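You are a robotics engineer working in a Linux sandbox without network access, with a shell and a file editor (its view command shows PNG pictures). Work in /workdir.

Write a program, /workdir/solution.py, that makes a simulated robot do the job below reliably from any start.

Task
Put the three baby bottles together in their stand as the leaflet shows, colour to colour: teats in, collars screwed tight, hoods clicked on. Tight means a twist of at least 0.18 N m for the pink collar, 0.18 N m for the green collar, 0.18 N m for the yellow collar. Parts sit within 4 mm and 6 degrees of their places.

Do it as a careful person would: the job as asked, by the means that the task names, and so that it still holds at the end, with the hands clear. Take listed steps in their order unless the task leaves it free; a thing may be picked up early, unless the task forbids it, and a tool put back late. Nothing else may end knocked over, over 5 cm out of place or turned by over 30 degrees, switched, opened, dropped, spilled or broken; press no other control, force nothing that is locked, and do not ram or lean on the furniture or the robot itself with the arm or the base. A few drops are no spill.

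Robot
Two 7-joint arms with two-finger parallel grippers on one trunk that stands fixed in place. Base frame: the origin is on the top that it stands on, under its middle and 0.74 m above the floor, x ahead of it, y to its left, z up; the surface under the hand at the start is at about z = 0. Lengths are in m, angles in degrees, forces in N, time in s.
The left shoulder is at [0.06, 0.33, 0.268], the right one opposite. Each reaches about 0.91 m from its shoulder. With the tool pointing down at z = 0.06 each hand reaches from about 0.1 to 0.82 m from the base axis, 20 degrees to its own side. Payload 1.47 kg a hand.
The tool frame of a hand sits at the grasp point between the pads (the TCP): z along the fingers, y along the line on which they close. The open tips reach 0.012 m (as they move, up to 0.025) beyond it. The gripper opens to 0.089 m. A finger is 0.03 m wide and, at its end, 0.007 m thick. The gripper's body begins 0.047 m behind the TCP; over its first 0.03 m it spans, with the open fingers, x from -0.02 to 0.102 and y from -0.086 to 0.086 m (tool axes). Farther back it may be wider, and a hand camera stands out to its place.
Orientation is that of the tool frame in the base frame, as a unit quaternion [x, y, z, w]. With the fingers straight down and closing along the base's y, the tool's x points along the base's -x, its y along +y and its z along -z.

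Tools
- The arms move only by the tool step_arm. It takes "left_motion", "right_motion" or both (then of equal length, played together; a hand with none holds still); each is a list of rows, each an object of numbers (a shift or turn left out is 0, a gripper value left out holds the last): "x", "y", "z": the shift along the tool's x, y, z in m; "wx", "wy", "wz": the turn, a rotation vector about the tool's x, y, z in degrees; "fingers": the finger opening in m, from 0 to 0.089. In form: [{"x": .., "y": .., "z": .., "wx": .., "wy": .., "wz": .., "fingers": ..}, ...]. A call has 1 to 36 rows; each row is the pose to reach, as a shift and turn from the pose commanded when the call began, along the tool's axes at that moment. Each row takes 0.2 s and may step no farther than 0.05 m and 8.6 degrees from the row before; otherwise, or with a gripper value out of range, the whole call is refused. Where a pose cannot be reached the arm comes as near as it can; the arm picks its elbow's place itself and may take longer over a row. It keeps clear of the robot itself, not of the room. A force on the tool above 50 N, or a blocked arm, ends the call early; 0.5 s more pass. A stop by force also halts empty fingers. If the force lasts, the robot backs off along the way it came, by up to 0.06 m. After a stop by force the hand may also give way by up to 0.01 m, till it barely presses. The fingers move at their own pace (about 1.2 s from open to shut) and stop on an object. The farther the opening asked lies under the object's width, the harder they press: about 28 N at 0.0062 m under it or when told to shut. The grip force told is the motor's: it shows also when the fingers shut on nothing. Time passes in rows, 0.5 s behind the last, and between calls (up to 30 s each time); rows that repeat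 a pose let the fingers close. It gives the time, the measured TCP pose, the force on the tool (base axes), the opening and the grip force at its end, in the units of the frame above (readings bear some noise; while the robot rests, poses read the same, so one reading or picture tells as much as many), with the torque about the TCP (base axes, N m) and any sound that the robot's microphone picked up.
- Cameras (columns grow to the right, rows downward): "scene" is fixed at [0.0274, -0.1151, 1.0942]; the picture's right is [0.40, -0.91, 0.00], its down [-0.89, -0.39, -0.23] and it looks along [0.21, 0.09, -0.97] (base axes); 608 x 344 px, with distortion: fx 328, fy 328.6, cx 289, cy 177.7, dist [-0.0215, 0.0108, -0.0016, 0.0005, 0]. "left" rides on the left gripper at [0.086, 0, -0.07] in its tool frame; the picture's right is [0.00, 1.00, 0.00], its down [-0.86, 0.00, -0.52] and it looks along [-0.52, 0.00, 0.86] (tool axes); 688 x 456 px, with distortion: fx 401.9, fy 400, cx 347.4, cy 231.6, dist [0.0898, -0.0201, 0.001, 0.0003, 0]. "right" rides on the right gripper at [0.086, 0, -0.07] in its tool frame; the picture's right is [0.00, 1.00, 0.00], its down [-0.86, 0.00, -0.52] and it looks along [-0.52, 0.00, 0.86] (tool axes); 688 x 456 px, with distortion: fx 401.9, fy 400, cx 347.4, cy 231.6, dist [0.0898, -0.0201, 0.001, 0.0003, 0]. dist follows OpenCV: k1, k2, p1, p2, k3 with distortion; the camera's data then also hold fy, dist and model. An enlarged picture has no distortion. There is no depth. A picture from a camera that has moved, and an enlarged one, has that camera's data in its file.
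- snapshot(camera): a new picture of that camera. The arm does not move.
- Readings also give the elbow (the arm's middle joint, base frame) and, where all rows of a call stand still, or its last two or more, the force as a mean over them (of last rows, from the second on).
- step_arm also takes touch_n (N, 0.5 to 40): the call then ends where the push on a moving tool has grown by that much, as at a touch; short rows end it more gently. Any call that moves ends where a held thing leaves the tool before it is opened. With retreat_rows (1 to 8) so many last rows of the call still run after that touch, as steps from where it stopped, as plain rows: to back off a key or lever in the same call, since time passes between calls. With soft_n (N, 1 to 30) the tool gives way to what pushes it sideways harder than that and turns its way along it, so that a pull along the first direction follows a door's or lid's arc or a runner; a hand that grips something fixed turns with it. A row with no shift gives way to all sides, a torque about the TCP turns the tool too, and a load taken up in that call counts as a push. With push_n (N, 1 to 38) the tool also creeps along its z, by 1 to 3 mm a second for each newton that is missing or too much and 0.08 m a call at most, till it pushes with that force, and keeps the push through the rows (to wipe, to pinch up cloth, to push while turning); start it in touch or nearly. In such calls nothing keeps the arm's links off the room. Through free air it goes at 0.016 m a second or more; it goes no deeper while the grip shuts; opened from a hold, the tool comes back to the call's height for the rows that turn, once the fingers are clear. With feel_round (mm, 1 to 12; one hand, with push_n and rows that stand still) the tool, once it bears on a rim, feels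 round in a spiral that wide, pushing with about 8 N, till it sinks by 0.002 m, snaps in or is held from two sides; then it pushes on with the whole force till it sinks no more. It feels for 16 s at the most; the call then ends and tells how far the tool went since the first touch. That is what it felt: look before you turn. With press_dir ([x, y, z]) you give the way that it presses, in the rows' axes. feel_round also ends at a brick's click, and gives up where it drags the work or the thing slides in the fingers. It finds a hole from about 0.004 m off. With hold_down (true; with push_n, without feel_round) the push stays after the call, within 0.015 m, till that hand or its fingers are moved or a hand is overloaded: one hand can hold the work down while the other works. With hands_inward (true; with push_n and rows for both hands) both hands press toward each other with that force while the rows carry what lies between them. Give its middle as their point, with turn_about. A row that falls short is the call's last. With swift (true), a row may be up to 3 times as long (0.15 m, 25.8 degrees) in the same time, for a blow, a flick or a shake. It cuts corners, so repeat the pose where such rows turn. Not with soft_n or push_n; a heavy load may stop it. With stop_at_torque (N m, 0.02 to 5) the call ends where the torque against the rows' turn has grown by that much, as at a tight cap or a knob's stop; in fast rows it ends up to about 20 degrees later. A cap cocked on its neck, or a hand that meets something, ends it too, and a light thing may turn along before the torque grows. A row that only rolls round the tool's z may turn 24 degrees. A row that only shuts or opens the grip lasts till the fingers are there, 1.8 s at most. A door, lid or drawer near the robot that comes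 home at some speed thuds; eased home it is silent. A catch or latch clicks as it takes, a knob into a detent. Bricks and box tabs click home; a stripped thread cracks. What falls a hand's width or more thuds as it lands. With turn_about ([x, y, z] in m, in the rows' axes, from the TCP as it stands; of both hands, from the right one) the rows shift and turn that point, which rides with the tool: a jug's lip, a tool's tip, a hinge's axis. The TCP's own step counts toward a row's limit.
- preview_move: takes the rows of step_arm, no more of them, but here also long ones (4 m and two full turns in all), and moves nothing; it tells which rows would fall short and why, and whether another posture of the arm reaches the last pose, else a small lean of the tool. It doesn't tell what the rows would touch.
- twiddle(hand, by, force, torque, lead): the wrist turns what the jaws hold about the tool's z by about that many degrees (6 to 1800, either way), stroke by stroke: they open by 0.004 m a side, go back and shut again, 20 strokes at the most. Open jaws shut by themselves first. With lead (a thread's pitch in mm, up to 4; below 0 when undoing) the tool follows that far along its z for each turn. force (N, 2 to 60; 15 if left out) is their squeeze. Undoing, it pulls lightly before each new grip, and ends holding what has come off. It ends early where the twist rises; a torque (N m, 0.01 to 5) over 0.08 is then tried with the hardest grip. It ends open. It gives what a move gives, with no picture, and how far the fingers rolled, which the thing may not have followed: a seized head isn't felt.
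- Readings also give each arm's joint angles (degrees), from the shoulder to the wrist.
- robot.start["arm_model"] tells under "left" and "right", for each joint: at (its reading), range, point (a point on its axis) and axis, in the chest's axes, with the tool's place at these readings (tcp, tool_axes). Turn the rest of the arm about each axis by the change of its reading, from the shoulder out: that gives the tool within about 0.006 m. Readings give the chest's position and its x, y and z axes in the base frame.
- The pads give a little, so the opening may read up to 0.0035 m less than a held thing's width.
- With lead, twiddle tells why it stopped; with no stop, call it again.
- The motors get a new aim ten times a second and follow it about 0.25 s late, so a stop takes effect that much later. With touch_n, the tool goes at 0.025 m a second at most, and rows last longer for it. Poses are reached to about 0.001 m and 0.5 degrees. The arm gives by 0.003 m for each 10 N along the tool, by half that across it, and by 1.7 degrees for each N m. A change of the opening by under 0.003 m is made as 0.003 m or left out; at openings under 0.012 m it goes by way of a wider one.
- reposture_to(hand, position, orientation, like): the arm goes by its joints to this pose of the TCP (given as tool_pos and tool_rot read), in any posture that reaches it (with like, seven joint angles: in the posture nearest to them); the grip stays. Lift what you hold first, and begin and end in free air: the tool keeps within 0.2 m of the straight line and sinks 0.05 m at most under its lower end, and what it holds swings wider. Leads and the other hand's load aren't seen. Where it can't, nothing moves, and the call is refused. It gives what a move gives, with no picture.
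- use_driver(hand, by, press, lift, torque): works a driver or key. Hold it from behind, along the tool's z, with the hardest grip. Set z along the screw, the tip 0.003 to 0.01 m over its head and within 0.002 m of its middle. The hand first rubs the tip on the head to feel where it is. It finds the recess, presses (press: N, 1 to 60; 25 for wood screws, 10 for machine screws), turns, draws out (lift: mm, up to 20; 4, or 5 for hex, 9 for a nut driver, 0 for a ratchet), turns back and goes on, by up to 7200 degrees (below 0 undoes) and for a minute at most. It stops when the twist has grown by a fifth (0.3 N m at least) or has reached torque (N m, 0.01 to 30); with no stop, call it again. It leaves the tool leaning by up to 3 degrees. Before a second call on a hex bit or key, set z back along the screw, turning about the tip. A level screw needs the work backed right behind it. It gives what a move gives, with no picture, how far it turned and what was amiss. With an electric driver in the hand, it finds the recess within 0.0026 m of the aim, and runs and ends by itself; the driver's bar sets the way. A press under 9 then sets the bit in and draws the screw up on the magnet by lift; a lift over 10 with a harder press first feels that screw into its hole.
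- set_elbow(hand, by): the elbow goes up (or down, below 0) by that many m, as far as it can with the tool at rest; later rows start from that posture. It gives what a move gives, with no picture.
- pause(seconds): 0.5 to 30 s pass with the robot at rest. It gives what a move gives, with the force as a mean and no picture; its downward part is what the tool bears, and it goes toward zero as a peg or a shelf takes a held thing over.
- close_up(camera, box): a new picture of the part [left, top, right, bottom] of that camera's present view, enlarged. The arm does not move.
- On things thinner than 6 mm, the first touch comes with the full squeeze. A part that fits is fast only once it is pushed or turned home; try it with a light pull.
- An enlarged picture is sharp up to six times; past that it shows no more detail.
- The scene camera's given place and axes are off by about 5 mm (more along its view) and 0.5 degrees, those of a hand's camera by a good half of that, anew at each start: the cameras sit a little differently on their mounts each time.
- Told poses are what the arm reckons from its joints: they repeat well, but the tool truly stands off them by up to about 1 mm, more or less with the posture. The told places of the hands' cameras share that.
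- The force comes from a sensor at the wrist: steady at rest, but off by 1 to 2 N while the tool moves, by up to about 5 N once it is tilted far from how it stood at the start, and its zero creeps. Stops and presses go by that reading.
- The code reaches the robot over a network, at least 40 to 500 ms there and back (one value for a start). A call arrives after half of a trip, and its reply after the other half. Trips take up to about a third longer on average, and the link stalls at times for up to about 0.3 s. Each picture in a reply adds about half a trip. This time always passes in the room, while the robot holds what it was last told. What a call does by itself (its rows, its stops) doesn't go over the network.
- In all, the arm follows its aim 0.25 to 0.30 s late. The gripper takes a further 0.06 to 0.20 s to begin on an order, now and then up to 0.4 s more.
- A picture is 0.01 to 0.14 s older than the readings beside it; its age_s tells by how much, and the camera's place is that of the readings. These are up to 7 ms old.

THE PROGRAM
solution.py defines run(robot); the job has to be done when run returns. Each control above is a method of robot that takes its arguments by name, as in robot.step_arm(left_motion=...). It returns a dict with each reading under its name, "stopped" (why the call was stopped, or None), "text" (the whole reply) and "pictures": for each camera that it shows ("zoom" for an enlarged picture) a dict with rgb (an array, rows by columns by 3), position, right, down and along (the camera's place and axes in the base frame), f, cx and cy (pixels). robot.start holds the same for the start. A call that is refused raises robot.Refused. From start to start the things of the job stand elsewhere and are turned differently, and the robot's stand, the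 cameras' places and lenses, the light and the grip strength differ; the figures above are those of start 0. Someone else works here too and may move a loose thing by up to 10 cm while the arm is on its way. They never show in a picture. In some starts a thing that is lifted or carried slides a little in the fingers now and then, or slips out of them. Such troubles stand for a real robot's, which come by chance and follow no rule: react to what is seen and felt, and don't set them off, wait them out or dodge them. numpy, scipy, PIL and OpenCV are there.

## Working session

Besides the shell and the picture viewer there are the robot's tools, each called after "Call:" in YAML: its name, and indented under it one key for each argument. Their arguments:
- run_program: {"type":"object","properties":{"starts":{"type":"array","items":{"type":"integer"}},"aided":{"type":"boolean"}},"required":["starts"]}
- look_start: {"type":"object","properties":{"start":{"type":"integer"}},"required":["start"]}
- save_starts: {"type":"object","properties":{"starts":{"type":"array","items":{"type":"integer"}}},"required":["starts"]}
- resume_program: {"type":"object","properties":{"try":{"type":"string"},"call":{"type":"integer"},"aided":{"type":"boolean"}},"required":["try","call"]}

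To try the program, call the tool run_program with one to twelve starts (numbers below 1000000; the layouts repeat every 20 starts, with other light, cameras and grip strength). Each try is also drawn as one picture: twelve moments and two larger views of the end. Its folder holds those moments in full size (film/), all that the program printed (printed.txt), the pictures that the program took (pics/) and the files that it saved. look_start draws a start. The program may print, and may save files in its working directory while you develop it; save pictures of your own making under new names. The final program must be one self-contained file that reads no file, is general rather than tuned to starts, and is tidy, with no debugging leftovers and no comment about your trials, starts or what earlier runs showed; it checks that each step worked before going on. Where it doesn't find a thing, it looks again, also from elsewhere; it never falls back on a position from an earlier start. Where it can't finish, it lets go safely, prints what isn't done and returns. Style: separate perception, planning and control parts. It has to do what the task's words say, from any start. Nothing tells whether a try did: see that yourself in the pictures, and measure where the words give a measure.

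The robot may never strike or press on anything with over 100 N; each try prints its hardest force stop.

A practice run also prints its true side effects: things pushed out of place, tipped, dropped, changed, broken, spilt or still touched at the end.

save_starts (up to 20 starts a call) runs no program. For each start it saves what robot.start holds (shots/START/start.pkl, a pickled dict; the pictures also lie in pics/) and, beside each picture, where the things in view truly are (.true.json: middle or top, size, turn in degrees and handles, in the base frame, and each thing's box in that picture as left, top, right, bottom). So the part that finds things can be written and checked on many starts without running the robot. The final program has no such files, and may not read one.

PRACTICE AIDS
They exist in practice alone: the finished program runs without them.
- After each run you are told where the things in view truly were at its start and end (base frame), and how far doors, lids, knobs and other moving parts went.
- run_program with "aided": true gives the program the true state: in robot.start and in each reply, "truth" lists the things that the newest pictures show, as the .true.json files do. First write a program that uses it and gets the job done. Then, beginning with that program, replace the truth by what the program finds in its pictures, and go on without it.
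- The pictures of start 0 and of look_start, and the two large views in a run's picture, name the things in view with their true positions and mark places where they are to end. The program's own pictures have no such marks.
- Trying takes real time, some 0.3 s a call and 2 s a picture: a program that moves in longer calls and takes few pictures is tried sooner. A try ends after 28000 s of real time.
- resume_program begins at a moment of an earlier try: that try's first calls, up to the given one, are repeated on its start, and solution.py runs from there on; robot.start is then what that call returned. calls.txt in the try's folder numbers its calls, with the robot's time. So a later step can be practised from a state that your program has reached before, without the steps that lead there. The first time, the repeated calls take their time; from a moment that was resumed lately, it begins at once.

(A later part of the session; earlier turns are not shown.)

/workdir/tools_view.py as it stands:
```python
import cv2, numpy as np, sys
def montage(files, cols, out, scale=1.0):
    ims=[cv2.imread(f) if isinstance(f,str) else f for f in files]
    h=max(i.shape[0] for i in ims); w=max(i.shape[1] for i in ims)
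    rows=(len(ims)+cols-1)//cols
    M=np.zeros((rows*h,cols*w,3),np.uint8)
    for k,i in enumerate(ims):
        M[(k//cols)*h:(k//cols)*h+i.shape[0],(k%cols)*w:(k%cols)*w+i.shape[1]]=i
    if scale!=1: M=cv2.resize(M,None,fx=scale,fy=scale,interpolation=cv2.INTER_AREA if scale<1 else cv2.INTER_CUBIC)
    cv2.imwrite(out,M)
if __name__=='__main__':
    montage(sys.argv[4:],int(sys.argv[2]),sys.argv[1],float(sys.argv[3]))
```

View /workdir/tmp/a.png

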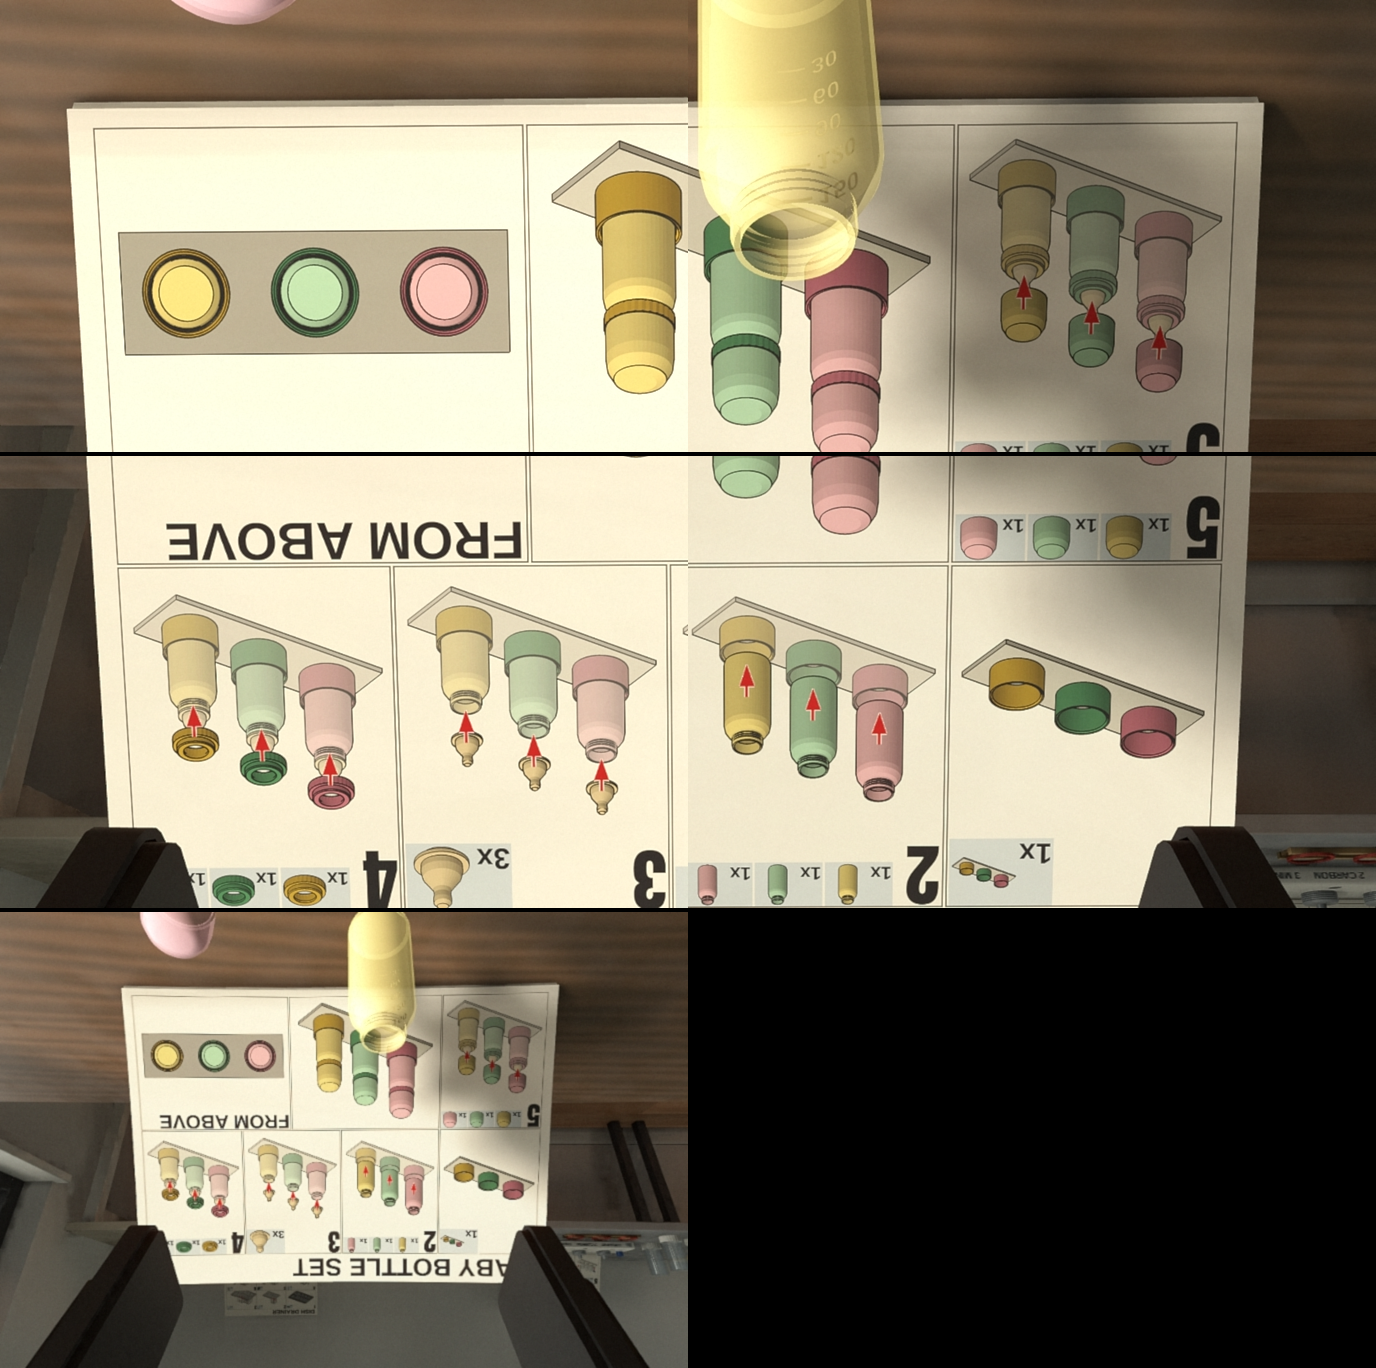

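View /workdir/runs/002_start0/film.png

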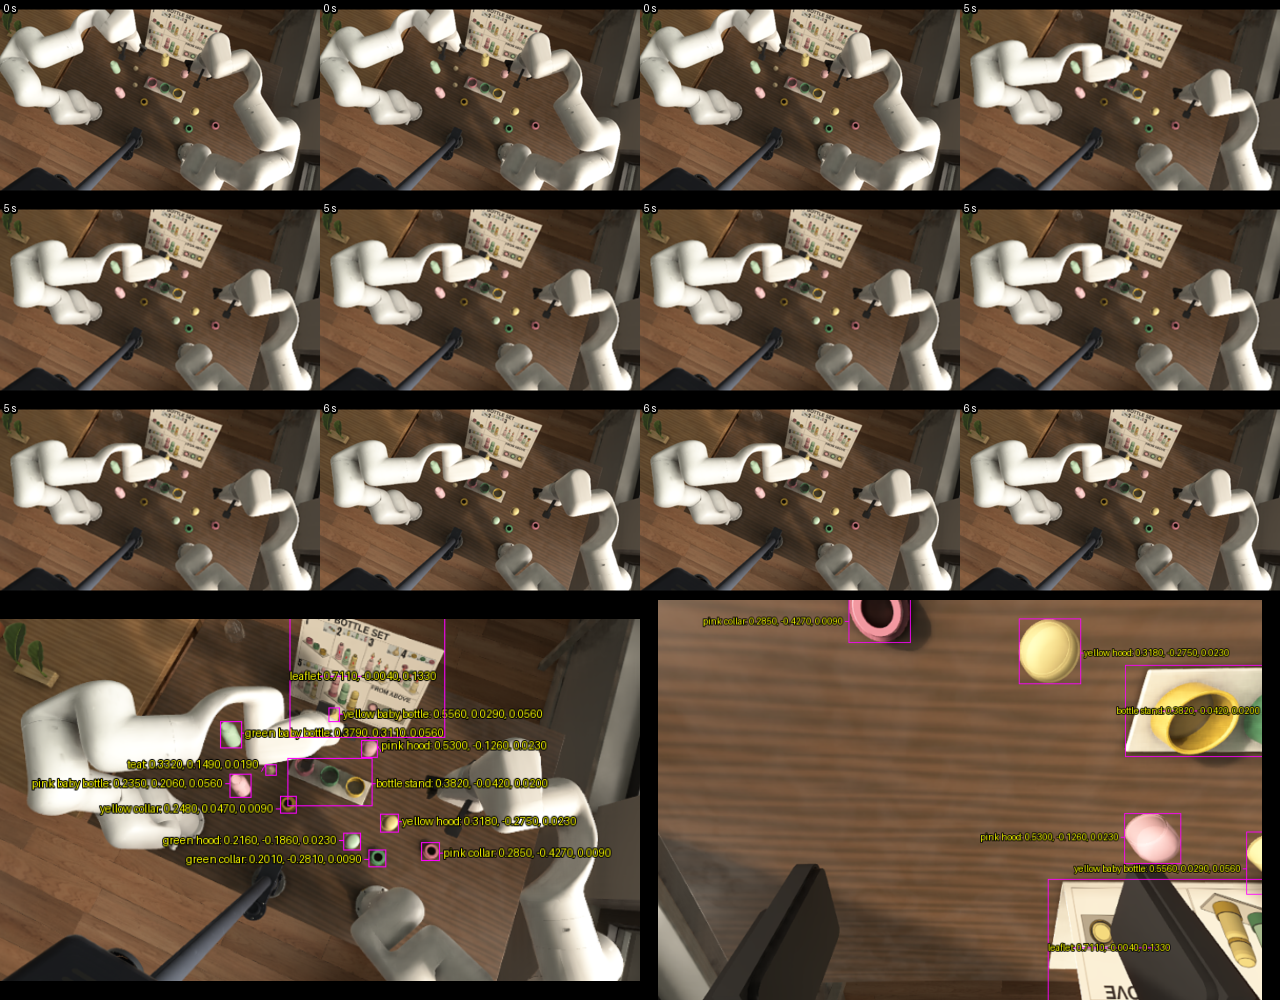

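```bash
cd /workdir; cat > devlib.py <<'E'
import numpy as np, os, sys, pickle, json
from scipy.spatial.transform import Rotation as Rot
np.set_printoptions(precision=4,suppress=True,linewidth=200)
def pose(r,h): return np.array(r[h+'_tool_pos']), Rot.from_quat(r[h+'_tool_rot'])
def down(yaw, tilt=0): return Rot.from_euler('z',yaw,degrees=True)*Rot.from_euler('y',-tilt,degrees=True)*Rot.from_quat([0,1,0,0])
S={}
def brief(r,h,tag=''):
    extra={k:v for k,v in r.items() if not (k.startswith('left_') or k.startswith('right_') or k.startswith('chest') or k in('text','truth','pictures','stopped','time') or 'joints allow' in k)}
    print(tag,'t',r.get('time'),h,r[h+'_tool_pos'],r[h+'_tool_rot'],'F',r[h+'_contact_force'],'T',r[h+'_ft_torque'],'open',r[h+'_opening'],r[h+'_finger_force'],'J',r[h+'_joint angles'],'STOP',r['stopped'],extra)
def move(robot,h,p,R,f=None,step=.04,hold=0,tag='',**kw):
    p0,R0=pose(S['r'],h)
    d=R0.inv().apply(np.array(p)-p0); w=(R0.inv()*R).as_rotvec(degrees=True)
    n=int(max(1,np.ceil(np.linalg.norm(d)/step),np.ceil(np.linalg.norm(w)/8)))
    rows=[dict(zip(['x','y','z','wx','wy','wz'],map(float,np.r_[d,w]*k/n))) for k in range(1,n+1)]
    rows+=[dict(rows[-1]) for _ in range(hold)]
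    if f is not None:
        for r in rows: r['fingers']=f
    S['r']=robot.step_arm(**{h+'_motion':rows},**kw)
    brief(S['r'],h,'MOVE %s %s'%(tag,np.round(p,4)))
    return S['r']
def rel(robot,h,rows,tag='',**kw):
    S['r']=robot.step_arm(**{h+'_motion':rows},**kw)
    brief(S['r'],h,'REL '+tag); return S['r']
def grip(robot,h,f): return rel(robot,h,[dict(fingers=f)],'grip %.4f'%f)
def camera(h):
    p,R=pose(S['r'],h); M=R.as_matrix()
    return dict(position=p+M@[.086,0,-.07],right=M@[0,1,0],down=M@[-.856,0,-.517],along=M@[-.517,0,.856],f=401.9,cx=347.4,cy=231.6)
def proj(c,P):
    d=np.array(P)-c['position']; z=d@c['along']
    return np.array([c['cx']+c['f']*(d@c['right'])/z,c['cy']+c['f']*(d@c['down'])/z]),z
def zoom(robot,h,P,size):
    (u,v),z=proj(camera(h),P); s=max(401.9*size/z/2,38)
    box=[u-1.5*s,v-s,u+1.5*s,v+s]
    box=[int(max(0,box[0])),int(max(0,box[1])),int(min(688,box[2])),int(min(456,box[3]))]
    r=robot.close_up(camera=h,box=box); print('ZOOM',box,r['text']); return r
def truth(r,name): return [t for t in r['truth'] if t['name']==name]
def ptruth(r,*names):
    for t in r.get('truth',[]):
        if any(n in t['name'] for n in names): print('   TRUE',{k:v for k,v in t.items() if k not in('box',)})
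E
cat > mk.sh <<'E'
#!/bin/bash
cat /workdir/devlib.py - > /workdir/solution.py
E
chmod +x mk.sh; ./mk.sh <<'E'
def run(robot):
    S['r']=robot.start
    # right: pink collar and yellow hood from the outside
    move(robot,'right',[.33,-.50,.3],down(90))
    move(robot,'right',[.30,-.50,.16],down(90,45))
    move(robot,'right',[.30,-.50,.10],down(90,45))
    robot.snapshot(camera='right')
    zoom(robot,'right',[.285,-.427,.009],.06)
    zoom(robot,'right',[.318,-.275,.023],.07)
    move(robot,'right',[.30,-.60,.10],down(90,45))
    zoom(robot,'right',[.285,-.427,.009],.06)
    zoom(robot,'right',[.382,-.13,.02],.09)
    move(robot,'right',[.30,-.50,.25],down(90,0))
    move(robot,'left',[.45,.45,.3],down(-90))
    move(robot,'left',[.47,.53,.2],down(-90,50))
    move(robot,'left',[.47,.53,.11],down(-90,50))
    robot.snapshot(camera='left')
    zoom(robot,'left',[.531,.361,.019],.05)
    zoom(robot,'left',[.379,.311,.056],.14)
    zoom(robot,'left',[.379,.311,.1],.06)
    move(robot,'left',[.531,.45,.10],down(-90,45))
    zoom(robot,'left',[.531,.361,.019],.05)
E
```

```text
(no output)
```

Call:
run_program:
  starts: [0]

```text
start 0: the program ran to its end; ended at 18 s after 19 calls; force stops 0; side effects: none; picture: runs/003_start0/film.png
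truly, at the start (base frame, m): bottle stand middle [0.382, -0.042, 0.02], turned -91.0 degrees; pink baby bottle middle [0.235, 0.206, 0.056], turned -88.0 degrees; teat middle [0.531, 0.361, 0.019], turned 77.0 degrees; green baby bottle middle [0.379, 0.311, 0.056], turned -175.0 degrees; teat middle [0.442, 0.194, 0.019], turned -152.0 degrees; yellow baby bottle middle [0.556, 0.029, 0.056], turned 120.0 degrees; teat middle [0.332, 0.149, 0.019], turned 33.0 degrees; pink collar middle [0.285, -0.427, 0.009], turned -132.0 degrees; pink hood middle [0.53, -0.126, 0.023], turned 146.0 degrees; green collar middle [0.201, -0.281, 0.009], turned -172.0 degrees; green hood middle [0.216, -0.186, 0.023], turned -163.0 degrees; yellow collar middle [0.248, 0.047, 0.009], turned 124.0 degrees; yellow hood middle [0.318, -0.275, 0.023], turned 10.0 degrees; leaflet middle [0.711, -0.004, 0.133], turned -89.0 degrees
truly, at the end (base frame, m): bottle stand middle [0.382, -0.042, 0.02], turned -91.0 degrees; pink baby bottle middle [0.235, 0.206, 0.056], turned -88.0 degrees; teat middle [0.531, 0.361, 0.019], turned 77.0 degrees; green baby bottle middle [0.379, 0.311, 0.056], turned -175.0 degrees; teat middle [0.442, 0.194, 0.019], turned -152.0 degrees; yellow baby bottle middle [0.556, 0.029, 0.056], turned 120.0 degrees; teat middle [0.332, 0.149, 0.019], turned 33.0 degrees; pink collar middle [0.285, -0.427, 0.009], turned -132.0 degrees; pink hood middle [0.53, -0.126, 0.023], turned 146.0 degrees; green collar middle [0.201, -0.281, 0.009], turned -172.0 degrees; green hood middle [0.216, -0.186, 0.023], turned -163.0 degrees; yellow collar middle [0.248, 0.047, 0.009], turned 124.0 degrees; yellow hood middle [0.318, -0.275, 0.023], turned 10.0 degrees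; bud vase middle [0.76, 0.49, 0.075], turned -90.0 degrees
0.02, 0.02, 0.0] open 0.0888 0.1 J [122.7, -109.3, -21.2, 122.4, -60.4, 156.7, -175.3] STOP None {'right hand out of reach, approached as far as the arm can': "row 1 (row 1: the arm would meet the robot's body; short by 0.039 m and 7.0 degrees)"}
ZOOM [362, 22, 476, 98] 6.09 times; it has an f, cx and cy of its own
ZOOM [361, 298, 475, 374] 5.99 times; it has an f, cx and cy of its own
MOVE  [ 0.3  -0.5   0.25] t 8.7 right [0.3537, -0.4199, 0.3011] [-0.552, 0.834, 0.002, 0.001] F [0.3, 0.2, -0.2] T [-0.04, 0.04, 0.0] open 0.0888 0.0 J [122.7, -109.3, -21.2, 122.4, -60.4, 156.7, -175.3] STOP None {'right hand out of reach, approached as far as the arm can': "row 1 (row 1: the arm would meet the robot's body; short by 0.036 m and 8.0 degrees)"}
MOVE  [0.45 0.45 0.3 ] t 12.0 left [0.4416, 0.3616, 0.2921] [0.504, 0.864, -0.002, 0.0] F [-0.1, -0.2, 0.0] T [0.03, -0.02, 0.0] open 0.0888 0.1 J [134.9, -107.7, -26.4, 114.5, -79.3, 154.4, -175.3] STOP None {'left hand out of reach, approached as far as the arm can': 'row 9 (row 9: joint 7 at its end (1 is at the shoulder); short by 0.021 m and 7.0 degrees)'}
MOVE  [0.47 0.53 0.2 ] t 13.8 left [0.4429, 0.3611, 0.2909] [0.505, 0.863, -0.003, -0.001] F [-0.3, -0.1, 0.2] T [0.02, -0.05, 0.01] open 0.0888 0.1 J [135.0, -107.8, -26.6, 114.4, -79.6, 154.3, -175.5] STOP None {'left hand out of reach, approached as far as the arm can': 'row 1 (row 1: joint 7 at its end (1 is at the shoulder); short by 0.024 m and 7.0 degrees)'}
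MOVE  [0.47 0.53 0.11] t 14.8 left [0.4425, 0.3621, 0.2898] [0.504, 0.864, -0.003, -0.001] F [-0.1, -0.1, -0.2] T [0.01, -0.03, 0.0] open 0.0888 0.0 J [136.4, -108.8, -25.2, 114.6, -80.4, 155.8, -175.2] STOP None {'left hand out of reach, approached as far as the arm can': "row 1 (row 1: the arm would meet the robot's body; short by 0.03 m and 7.0 degrees)"}
ZOOM [377, 121, 491, 197] 5.95 times; it has an f, cx and cy of its own
ZOOM [110, 47, 380, 228] 2.53 times; it has an f, cx and cy of its own
ZOOM [165, 114, 297, 202] 5.14 times; it has an f, cx and cy of its own
MOVE  [0.531 0.45  0.1  ] t 17.4 left [0.4425, 0.362, 0.2899] [0.505, 0.863, -0.002, 0.0] F [0.0, 0.1, -0.2] T [-0.02, -0.01, 0.01] open 0.0888 0.0 J [136.3, -108.7, -25.2, 114.5, -80.4, 155.8, -175.2] STOP None {'left hand out of reach, approached as far as the arm can': 'row 1 (row 1: joint 7 at its end (1 is at the shoulder); short by 0.032 m and 8.0 degrees)'}
ZOOM [377, 120, 491, 196] 5.96 times; it has an f, cx and cy of its own
```

```bash
cd /workdir; cat > tmp/kin.py <<'E'
import pickle, numpy as np
from scipy.spatial.transform import Rotation as Rot
np.set_printoptions(precision=4,suppress=True,linewidth=200)
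def fk(m,q):
    R=np.eye(3); t=np.zeros(3); pts=[]; axs=[]
    for p,a,d in zip(np.array(m['point']),np.array(m['axis']),np.radians(np.array(q)-m['at'])):
        pts.append(R@p+t); axs.append(R@a)
        Q=Rot.from_rotvec(a/np.linalg.norm(a)*d).as_matrix()
        t=t+R@(p-Q@p); R=R@Q
    return R@np.array(m['tcp'])+t, R@np.array(m['tool_axes']).T, np.array(pts), np.array(axs)
if __name__=='__main__':
  for i in (0,5,11):
    s=pickle.load(open(f'/workdir/shots/{i}/start.pkl','rb'))
    for h in ('left','right'):
        m=s['arm_model'][h]
        p,R,pts,axs=fk(m,[0]*7)
        print(h,p,R.ravel());print(np.c_[pts,axs])
  for i in range(20):
    s=pickle.load(open(f'/workdir/shots/{i}/start.pkl','rb'))
    print(i,s['left_joint angles'],s['right_joint angles'])
E
python3 tmp/kin.py; cut -c1-330 runs/003_start0/printed.txt | head -8
```

```text
left [-0.041   0.33    0.8822] [-1.     -0.0001  0.0001  0.0001 -1.      0.      0.0001  0.      1.    ]
[[ 0.06    0.33    0.      0.      0.     -1.    ]
 [ 0.06    0.33    0.     -0.      1.      0.    ]
 [ 0.06    0.33    0.293  -0.0001 -0.     -1.    ]
 [ 0.1125  0.33    0.293   0.      1.     -0.    ]
 [ 0.035   0.33    0.6354 -0.0001 -0.     -1.    ]
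 [ 0.035   0.33    0.6354 -0.      1.     -0.0001]
 [-0.041   0.33    0.7324 -0.0001 -0.     -1.    ]]
right [-0.0411 -0.3301  0.8822] [-1.      0.0001  0.0001 -0.0001 -1.     -0.      0.0001 -0.      1.    ]
[[ 0.06   -0.33    0.      0.      0.      1.    ]
 [ 0.06   -0.33    0.     -0.      1.      0.    ]
 [ 0.0601 -0.33    0.293   0.0001 -0.      1.    ]
 [ 0.1126 -0.3301  0.293  -0.      1.      0.0001]
 [ 0.035  -0.3301  0.6354  0.     -0.      1.    ]
 [ 0.035  -0.3301  0.6354 -0.0001  1.      0.    ]
 [-0.0411 -0.3301  0.7324  0.0001 -0.      1.    ]]
left [-0.041   0.3301  0.8823] [-1.      0.0001 -0.0001 -0.0001 -1.      0.     -0.0001  0.      1.    ]
[[ 0.06    0.33    0.      0.      0.     -1.    ]
 [ 0.06    0.33    0.      0.      1.      0.    ]
 [ 0.06    0.33    0.293   0.     -0.     -1.0001]
 [ 0.1124  0.33    0.293   0.      1.     -0.    ]
 [ 0.0349  0.33    0.6355  0.0001 -0.     -1.    ]
 [ 0.0349  0.33    0.6355 -0.0001  1.     -0.    ]
 [-0.041   0.33    0.7325  0.0001 -0.     -1.    ]]
right [-0.0408 -0.33    0.8823] [-1.  0. -0. -0. -1. -0. -0. -0.  1.]
[[ 0.06   -0.33    0.      0.      0.      1.    ]
 [ 0.06   -0.33    0.      0.      1.      0.    ]
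 [ 0.0601 -0.33    0.293   0.     -0.      0.9999]
 [ 0.1126 -0.33    0.293   0.      1.      0.    ]
 [ 0.0351 -0.33    0.6355  0.     -0.      1.    ]
 [ 0.0351 -0.33    0.6355  0.      1.      0.    ]
 [-0.0408 -0.33    0.7325 -0.     -0.      1.    ]]
left [-0.0409  0.33    0.8825] [-1.      0.      0.     -0.     -1.      0.0001  0.      0.0001  1.    ]
[[ 0.06    0.33    0.      0.      0.     -1.    ]
 [ 0.06    0.33    0.     -0.0001  1.      0.    ]
 [ 0.06    0.33    0.293   0.     -0.     -1.    ]
 [ 0.1125  0.33    0.2931 -0.      1.      0.    ]
 [ 0.035   0.33    0.6357 -0.0001 -0.     -1.    ]
 [ 0.035   0.33    0.6357  0.0001  1.     -0.    ]
 [-0.0409  0.33    0.7327 -0.     -0.0001 -1.    ]]
right [-0.0411 -0.33    0.8823] [-1. -0. -0.  0. -1.  0. -0.  0.  1.]
[[ 0.06   -0.33    0.      0.      0.      1.    ]
 [ 0.06   -0.33    0.      0.      1.      0.    ]
 [ 0.06   -0.33    0.293  -0.0001  0.      1.    ]
 [ 0.1125 -0.3301  0.293   0.0001  1.      0.    ]
 [ 0.0349 -0.33    0.6355 -0.0001 -0.      1.    ]
 [ 0.0349 -0.33    0.6355  0.0001  1.     -0.    ]
 [-0.0411 -0.33    0.7325 -0.      0.      1.    ]]
0 [38.9, -16.1, -14.7, 125.3, -4.3, 70.3, -153.9] [82.6, -29.1, -49.0, 120.8, -22.0, 80.1, -138.5]
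1 [35.1, 11.9, 7.6, 89.8, -1.6, 78.3, -137.2] [-71.9, -21.5, 44.4, 128.9, 16.1, 67.7, 144.2]
2 [-61.4, -15.5, 41.9, 123.6, 11.1, 68.5, 155.3] [30.4, 9.8, 11.0, 88.7, -1.9, 81.6, -138.4]
3 [-55.5, -27.5, 39.9, 127.4, 17.8, 75.2, 156.3] [29.5, 9.4, 11.5, 96.6, -2.0, 74.2, -138.7]
4 [59.3, -35.7, -23.1, 125.5, -13.2, 88.1, -139.3] [25.9, -3.2, 5.3, 112.0, 0.4, 71.2, -148.6]
5 [70.8, -44.3, -42.4, 131.6, -28.2, 84.9, -139.6] [61.8, -22.0, -22.7, 119.2, -8.4, 81.3, -138.2]
6 [61.0, -22.5, -22.3, 119.7, -8.4, 81.3, -138.5] [88.3, -47.2, -53.9, 120.5, -36.3, 91.6, -135.8]
7 [-42.2, -15.2, 19.6, 121.1, 5.2, 73.3, 155.2] [28.3, 4.9, 9.0, 102.2, -0.8, 72.9, -142.5]
8 [42.1, -13.8, -3.9, 116.3, -0.9, 77.5, -141.5] [79.9, -33.1, -46.8, 122.5, -23.8, 82.3, -138.5]
9 [27.2, 1.3, 7.5, 96.1, -0.2, 82.5, -145.3] [72.2, -49.7, -38.6, 124.9, -28.6, 96.7, -138.9]
10 [64.9, -41.9, -36.2, 124.8, -23.3, 91.1, -144.2] [2.7, 7.1, 26.2, 104.7, -3.3, 69.0, -150.1]
11 [35.4, -10.1, 4.1, 112.2, 0.8, 77.7, -140.7] [78.8, -34.0, -48.6, 128.5, -25.5, 76.9, -138.2]
12 [-59.6, -18.4, 34.3, 126.2, 10.9, 69.5, 149.4] [24.2, 14.5, 15.9, 93.0, -4.1, 73.0, -139.1]
13 [27.7, 10.1, 13.8, 98.4, -2.5, 71.8, -138.0] [-67.2, -22.0, 35.4, 124.0, 13.0, 74.5, 142.7]
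14 [61.8, -30.7, -24.4, 124.7, -12.2, 83.8, -138.2] [82.0, -25.9, -49.7, 122.1, -20.1, 76.1, -139.6]
15 [-55.6, -36.3, 40.2, 129.1, 22.9, 81.2, 155.0] [6.3, 20.3, 30.0, 89.4, -10.5, 73.1, -142.1]
16 [39.7, -13.9, -13.8, 120.6, -3.5, 72.9, -152.8] [83.2, -20.9, -51.4, 122.4, -17.0, 71.8, -140.9]
17 [27.6, 2.4, 6.4, 115.3, -0.3, 62.3, -145.9] [-60.3, -19.4, 44.5, 120.1, 14.0, 74.5, 158.6]
18 [40.3, -9.7, -12.5, 119.2, -2.2, 70.2, -151.3] [60.9, -23.9, -22.5, 120.3, -9.0, 82.1, -138.5]
19 [37.9, -17.6, -15.5, 130.7, -5.1, 66.5, -154.9] [83.4, -18.1, -51.4, 121.3, -14.9, 70.8, -141.7]
MOVE  [ 0.33 -0.5   0.3 ] t 2.7 right [0.3538, -0.42, 0.3009] [-0.552, 0.834, 0.003, 0.002] F [0.4, 0.2, -0.2] T [-0.03, 0.06, -0.01] open 0.0888 0.0 J [122.7, -109.4, -21.1, 122.4, -60.5, 156.7, -175.4] STOP None {'right hand out of reach, approached as far as the arm can': "row 10 (row 10: the arm would meet the robot's body; 
MOVE  [ 0.3  -0.5   0.16] t 3.7 right [0.3538, -0.4199, 0.3012] [-0.552, 0.834, 0.002, 0.001] F [0.0, 0.3, -0.2] T [-0.05, 0.01, 0.0] open 0.0888 0.1 J [122.7, -109.3, -21.2, 122.4, -60.4, 156.7, -175.3] STOP None {'right hand out of reach, approached as far as the arm can': "row 1 (row 1: the arm would meet the robot's body; sh
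MOVE  [ 0.3 -0.5  0.1] t 4.7 right [0.3537, -0.4199, 0.3011] [-0.552, 0.834, 0.002, 0.002] F [0.3, 0.2, -0.2] T [-0.03, 0.05, 0.0] open 0.0888 0.0 J [122.7, -109.3, -21.2, 122.4, -60.4, 156.7, -175.3] STOP None {'right hand out of reach, approached as far as the arm can': "row 1 (row 1: the arm would meet the robot's body; short
ZOOM [362, 22, 476, 98] 6.09 times; it has an f, cx and cy of its own
ZOOM [379, 187, 493, 263] 5.93 times; it has an f, cx and cy of its own
MOVE  [ 0.3 -0.6  0.1] t 6.9 right [0.3537, -0.4199, 0.3011] [-0.552, 0.834, 0.002, 0.002] F [0.1, 0.1, 0.2] T [-0.02, 0.02, 0.0] open 0.0888 0.1 J [122.7, -109.3, -21.2, 122.4, -60.4, 156.7, -175.3] STOP None {'right hand out of reach, approached as far as the arm can': "row 1 (row 1: the arm would meet the robot's body; short 
ZOOM [362, 22, 476, 98] 6.09 times; it has an f, cx and cy of its own
ZOOM [361, 298, 475, 374] 5.99 times; it has an f, cx and cy of its own
```

```bash
cd /workdir; cat >> devlib.py <<'E'
def fk(m,q):
    R=np.eye(3); t=np.zeros(3); pts=[]; axs=[]
    for p,a,d in zip(np.array(m['point']),np.array(m['axis']),np.radians(np.array(q)-m['at'])):
        pts.append(R@p+t); axs.append(R@a)
        Q=Rot.from_rotvec(a/np.linalg.norm(a)*d).as_matrix()
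        t=t+R@(p-Q@p); R=R@Q
    return R@np.array(m['tcp'])+t+[0,0,.268], R@np.array(m['tool_axes']).T, np.array(pts)+[0,0,.268], np.array(axs)
def ik(m,h,p,R,q0=None):
    sg=1 if h=='right' else -1
    az=np.degrees(np.arctan2(p[1]+sg*.33,p[0]-.06))
    if q0 is None:
        x=R.as_matrix()[:,0]; 
        q0=np.array([sg*az,0,0,110,0,70,0.])
        yaw=np.degrees(np.arctan2(x[1],x[0]))
        q0[6]=sg*((az-yaw+180)%360-180)
    q=np.array(q0,float); lo,hi=np.array(m['range']).T
    for it in range(200):
        P,M,pts,axs=fk(m,q)
        e=np.r_[np.array(p)-P,(R*Rot.from_matrix(M).inv()).as_rotvec()*.3]
        J=np.r_[np.cross(axs,P-pts).T,axs.T*.3]
        Ji=J.T@np.linalg.inv(J@J.T+1e-4*np.eye(6))
        z=np.zeros(7); z[2]=-np.radians(q[2])*.1*(it<150)
        dq=np.degrees(Ji@e+(np.eye(7)-Ji@J)@z); dq*=min(1,15/abs(dq).max())
        q=np.clip(q+dq,lo+2,hi-2)
    return q,np.linalg.norm(e)
def repo(robot,h,p,R,q0=None):
    q,e=ik(robot.start['arm_model'][h] if 'arm_model' in robot.start else MODEL[h],h,p,R,q0)
    try:
        S['r']=robot.reposture_to(hand=h,position=[float(a) for a in p],orientation=R.as_quat().tolist(),like=q.tolist())
    except robot.Refused as ex:
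        print('REFUSED',h,p,q,ex); return None
    brief(S['r'],h,'REPO %s %s %.4f'%(np.round(p,4),q.round(0),e)); return S['r']
E
./mk.sh <<'E'
def run(robot):
    S['r']=robot.start
    repo(robot,'right',[.36,-.50,.3],down(-150))
    repo(robot,'right',[.40,-.50,.25],down(150,45))
    move(robot,'right',[.37,-.48,.09],down(150,45))
    robot.snapshot(camera='right')
    zoom(robot,'right',[.285,-.427,.009],.06)
    move(robot,'right',[.43,-.50,.09],down(150,50))
    zoom(robot,'right',[.285,-.427,.009],.06)
    move(robot,'right',[.40,-.40,.09],down(120,50))
    zoom(robot,'right',[.318,-.275,.023],.07)
    move(robot,'right',[.40,-.27,.09],down(100,50))
    zoom(robot,'right',[.382,-.13,.02],.09)
    move(robot,'right',[.40,-.40,.25],down(150,0))
    repo(robot,'left',[.45,.45,.3],down(150))
    repo(robot,'left',[.47,.53,.25],down(-90,50))
    move(robot,'left',[.47,.53,.11],down(-90,50))
    robot.snapshot(camera='left')
    zoom(robot,'left',[.531,.361,.019],.05)
    zoom(robot,'left',[.379,.311,.056],.14)
    zoom(robot,'left',[.379,.311,.1],.06)
    move(robot,'left',[.531,.45,.09],down(-90,45))
    zoom(robot,'left',[.531,.361,.019],.05)
    move(robot,'left',[.38,.45,.13],down(-90,55))
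    zoom(robot,'left',[.379,.311,.056],.14)
    zoom(robot,'left',[.379,.311,.1],.06)
E
```

```text
(no output)
```

Call:
run_program:
  starts: [0]

```text
start 0: the program ran to its end; ended at 30 s after 24 calls; force stops 0; side effects: none; picture: runs/004_start0/film.png
truly, at the start (base frame, m): bottle stand middle [0.382, -0.042, 0.02], turned -91.0 degrees; pink baby bottle middle [0.235, 0.206, 0.056], turned -88.0 degrees; teat middle [0.531, 0.361, 0.019], turned 77.0 degrees; green baby bottle middle [0.379, 0.311, 0.056], turned -175.0 degrees; teat middle [0.442, 0.194, 0.019], turned -152.0 degrees; yellow baby bottle middle [0.556, 0.029, 0.056], turned 120.0 degrees; teat middle [0.332, 0.149, 0.019], turned 33.0 degrees; pink collar middle [0.285, -0.427, 0.009], turned -132.0 degrees; pink hood middle [0.53, -0.126, 0.023], turned 146.0 degrees; green collar middle [0.201, -0.281, 0.009], turned -172.0 degrees; green hood middle [0.216, -0.186, 0.023], turned -163.0 degrees; yellow collar middle [0.248, 0.047, 0.009], turned 124.0 degrees; yellow hood middle [0.318, -0.275, 0.023], turned 10.0 degrees; leaflet middle [0.711, -0.004, 0.133], turned -89.0 degrees
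truly, at the end (base frame, m): bottle stand middle [0.382, -0.042, 0.02], turned -91.0 degrees; pink baby bottle middle [0.235, 0.206, 0.056], turned -88.0 degrees; teat middle [0.531, 0.361, 0.019], turned 77.0 degrees; green baby bottle middle [0.379, 0.311, 0.056], turned -175.0 degrees; teat middle [0.442, 0.194, 0.019], turned -152.0 degrees; yellow baby bottle middle [0.556, 0.029, 0.056], turned 120.0 degrees; teat middle [0.332, 0.149, 0.019], turned 33.0 degrees; pink collar middle [0.285, -0.427, 0.009], turned -132.0 degrees; pink hood middle [0.53, -0.126, 0.023], turned 146.0 degrees; green collar middle [0.201, -0.281, 0.009], turned -172.0 degrees; green hood middle [0.216, -0.186, 0.023], turned -163.0 degrees; yellow collar middle [0.248, 0.047, 0.009], turned 124.0 degrees; yellow hood middle [0.318, -0.275, 0.023], turned 10.0 degrees; bud vase middle [0.76, 0.49, 0.075], turned -90.0 degrees
, 0.0, 0.6] T [-0.03, -0.05, 0.0] open 0.0888 0.1 J [-26.8, 40.3, 0.7, 87.8, 2.5, 101.7, 3.3] STOP None {}
ZOOM [296, 163, 426, 250] 5.19 times; it has an f, cx and cy of its own
MOVE  [ 0.4  -0.4   0.09] t 11.1 right [0.3996, -0.4, 0.0902] [0.785, -0.453, -0.367, -0.209] F [-0.1, 0.0, -0.3] T [0.03, 0.02, 0.0] open 0.0888 0.1 J [-27.5, 22.9, -0.4, 117.2, 23.9, 85.7, 19.9] STOP None {}
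ZOOM [278, 168, 439, 276] 4.18 times; it has an f, cx and cy of its own
MOVE  [ 0.4  -0.27  0.09] t 13.2 right [0.399, -0.2697, 0.0905] [0.693, -0.582, -0.325, -0.274] F [0.1, 0.2, 0.2] T [-0.03, 0.02, 0.03] open 0.0888 0.0 J [-20.7, 8.3, 5.0, 140.3, 47.9, 67.6, 30.6] STOP None {}
ZOOM [229, 142, 442, 284] 3.18 times; it has an f, cx and cy of its own
MOVE  [ 0.4  -0.4   0.25] t 16.1 right [0.4001, -0.4003, 0.2505] [0.966, -0.257, 0.002, 0.001] F [0.4, 0.1, 0.2] T [-0.03, 0.06, 0.0] open 0.0888 0.0 J [-19.1, -25.0, 6.6, 137.2, 2.9, 67.5, 15.6] STOP None {}
REPO [0.45 0.45 0.3 ] [-17. -14.  -0. 119.  -0.  74. -47.] 0.0000 t 19.2 left [0.4502, 0.4497, 0.3001] [0.966, -0.259, -0.001, -0.001] F [0.2, -0.2, -0.2] T [0.03, 0.03, 0.01] open 0.0888 0.0 J [-15.6, -13.7, -1.2, 119.4, -0.5, 74.3, -46.7] STOP None {}
REPO [0.47 0.53 0.25] [-44.  22.  -0.  92.  34. 103.  42.] 0.0000 t 22.0 left [0.4702, 0.5311, 0.2499] [0.64, 0.64, -0.3, 0.3] F [0.1, -0.3, 0.0] T [0.02, 0.02, 0.0] open 0.0888 0.1 J [-43.6, 22.4, -1.2, 91.4, 34.5, 103.8, 41.8] STOP None {}
MOVE  [0.47 0.53 0.11] t 23.6 left [0.4703, 0.5299, 0.1106] [0.64, 0.642, -0.297, 0.299] F [0.0, 0.2, 0.3] T [-0.01, 0.02, 0.02] open 0.0888 0.0 J [-41.9, 31.9, -1.7, 99.8, 34.7, 88.1, 32.4] STOP None {}
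ZOOM [374, 156, 488, 232] 5.94 times; it has an f, cx and cy of its own
ZOOM [106, 167, 363, 338] 2.65 times; it has an f, cx and cy of its own
ZOOM [175, 270, 289, 346] 5.96 times; it has an f, cx and cy of its own
MOVE  [0.531 0.45  0.09 ] t 26.6 left [0.5299, 0.4498, 0.0889] [0.655, 0.652, -0.272, 0.269] F [-0.2, 0.1, 0.2] T [-0.02, -0.02, 0.04] open 0.0888 0.0 J [-32.4, 31.0, 1.9, 103.9, 37.7, 75.7, 39.3] STOP None {}
ZOOM [278, 165, 423, 262] 4.65 times; it has an f, cx and cy of its own
MOVE  [0.38 0.45 0.13] t 28.8 left [0.3798, 0.4491, 0.1299] [0.627, 0.628, -0.326, 0.326] F [-0.1, -0.5, 0.0] T [0.01, 0.01, 0.03] open 0.0888 0.0 J [-41.3, 13.9, -3.5, 126.1, 36.3, 86.3, 26.7] STOP None {}
ZOOM [175, 74, 516, 301] 2.00 times; it has an f, cx and cy of its own
ZOOM [271, 210, 419, 309] 4.56 times; it has an f, cx and cy of its own
```

```bash
cd /workdir; d=$(ls -d runs/* | tail -1); cut -c1-420 $d/printed.txt;  python3 tools_view.py tmp/a.png 3 1 $d/pics/*_zoom.png
```

```text
REPO [ 0.36 -0.5   0.3 ] [-30. -26.   0. 130.  -0.  76. -60.] 0.0000 t 3.1 right [0.3599, -0.4998, 0.3003] [0.966, 0.258, -0.001, -0.001] F [0.4, 0.2, -0.3] T [-0.03, 0.06, 0.0] open 0.0888 0.0 J [-28.1, -26.1, -1.1, 130.0, -0.5, 76.2, -58.9] STOP None {}
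REPO [ 0.4  -0.5   0.25] [-28.  21.  -0.  90.   2. 115.   2.] 0.0000 t 5.3 right [0.3997, -0.4996, 0.25] [0.892, -0.24, -0.369, -0.099] F [-0.2, -0.1, -0.4] T [0.03, 0.02, -0.02] open 0.0888 0.1 J [-28.5, 20.5, 0.9, 89.7, 1.6, 114.7, 2.6] STOP None {}
MOVE  [ 0.37 -0.48  0.09] t 7.1 right [0.3698, -0.4806, 0.0904] [0.892, -0.239, -0.37, -0.1] F [0.7, -0.5, 0.3] T [0.04, 0.07, 0.0] open 0.0888 0.1 J [-27.7, 25.1, 0.4, 110.9, 1.9, 89.0, 2.0] STOP None {}
ZOOM [258, 144, 422, 253] 4.14 times; it has an f, cx and cy of its own
MOVE  [ 0.43 -0.5   0.09] t 9.1 right [0.4309, -0.4997, 0.0897] [0.876, -0.235, -0.408, -0.108] F [0.0, 0.0, 0.6] T [-0.03, -0.05, 0.0] open 0.0888 0.1 J [-26.8, 40.3, 0.7, 87.8, 2.5, 101.7, 3.3] STOP None {}
ZOOM [296, 163, 426, 250] 5.19 times; it has an f, cx and cy of its own
MOVE  [ 0.4  -0.4   0.09] t 11.1 right [0.3996, -0.4, 0.0902] [0.785, -0.453, -0.367, -0.209] F [-0.1, 0.0, -0.3] T [0.03, 0.02, 0.0] open 0.0888 0.1 J [-27.5, 22.9, -0.4, 117.2, 23.9, 85.7, 19.9] STOP None {}
ZOOM [278, 168, 439, 276] 4.18 times; it has an f, cx and cy of its own
MOVE  [ 0.4  -0.27  0.09] t 13.2 right [0.399, -0.2697, 0.0905] [0.693, -0.582, -0.325, -0.274] F [0.1, 0.2, 0.2] T [-0.03, 0.02, 0.03] open 0.0888 0.0 J [-20.7, 8.3, 5.0, 140.3, 47.9, 67.6, 30.6] STOP None {}
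ZOOM [229, 142, 442, 284] 3.18 times; it has an f, cx and cy of its own
MOVE  [ 0.4  -0.4   0.25] t 16.1 right [0.4001, -0.4003, 0.2505] [0.966, -0.257, 0.002, 0.001] F [0.4, 0.1, 0.2] T [-0.03, 0.06, 0.0] open 0.0888 0.0 J [-19.1, -25.0, 6.6, 137.2, 2.9, 67.5, 15.6] STOP None {}
REPO [0.45 0.45 0.3 ] [-17. -14.  -0. 119.  -0.  74. -47.] 0.0000 t 19.2 left [0.4502, 0.4497, 0.3001] [0.966, -0.259, -0.001, -0.001] F [0.2, -0.2, -0.2] T [0.03, 0.03, 0.01] open 0.0888 0.0 J [-15.6, -13.7, -1.2, 119.4, -0.5, 74.3, -46.7] STOP None {}
REPO [0.47 0.53 0.25] [-44.  22.  -0.  92.  34. 103.  42.] 0.0000 t 22.0 left [0.4702, 0.5311, 0.2499] [0.64, 0.64, -0.3, 0.3] F [0.1, -0.3, 0.0] T [0.02, 0.02, 0.0] open 0.0888 0.1 J [-43.6, 22.4, -1.2, 91.4, 34.5, 103.8, 41.8] STOP None {}
MOVE  [0.47 0.53 0.11] t 23.6 left [0.4703, 0.5299, 0.1106] [0.64, 0.642, -0.297, 0.299] F [0.0, 0.2, 0.3] T [-0.01, 0.02, 0.02] open 0.0888 0.0 J [-41.9, 31.9, -1.7, 99.8, 34.7, 88.1, 32.4] STOP None {}
ZOOM [374, 156, 488, 232] 5.94 times; it has an f, cx and cy of its own
ZOOM [106, 167, 363, 338] 2.65 times; it has an f, cx and cy of its own
ZOOM [175, 270, 289, 346] 5.96 times; it has an f, cx and cy of its own
MOVE  [0.531 0.45  0.09 ] t 26.6 left [0.5299, 0.4498, 0.0889] [0.655, 0.652, -0.272, 0.269] F [-0.2, 0.1, 0.2] T [-0.02, -0.02, 0.04] open 0.0888 0.0 J [-32.4, 31.0, 1.9, 103.9, 37.7, 75.7, 39.3] STOP None {}
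ZOOM [278, 165, 423, 262] 4.65 times; it has an f, cx and cy of its own
MOVE  [0.38 0.45 0.13] t 28.8 left [0.3798, 0.4491, 0.1299] [0.627, 0.628, -0.326, 0.326] F [-0.1, -0.5, 0.0] T [0.01, 0.01, 0.03] open 0.0888 0.0 J [-41.3, 13.9, -3.5, 126.1, 36.3, 86.3, 26.7] STOP None {}
ZOOM [175, 74, 516, 301] 2.00 times; it has an f, cx and cy of its own
ZOOM [271, 210, 419, 309] 4.56 times; it has an f, cx and cy of its own
```

```bash
cd /workdir; python3 - <<'E'
import cv2,glob,tools_view as t
f=sorted(glob.glob('runs/004_start0/pics/*zoom.png'))
print(f)
t.montage([cv2.rotate(cv2.imread(x),cv2.ROTATE_180) for x in f if '018' not in x or 1],3,'tmp/a.png',0.9)
E
```

```text
['runs/004_start0/pics/006_zoom.png', 'runs/004_start0/pics/008_zoom.png', 'runs/004_start0/pics/011_zoom.png', 'runs/004_start0/pics/013_zoom.png', 'runs/004_start0/pics/021_zoom.png', 'runs/004_start0/pics/022_zoom.png', 'runs/004_start0/pics/023_zoom.png', 'runs/004_start0/pics/025_zoom.png', 'runs/004_start0/pics/028_zoom.png', 'runs/004_start0/pics/029_zoom.png']
```

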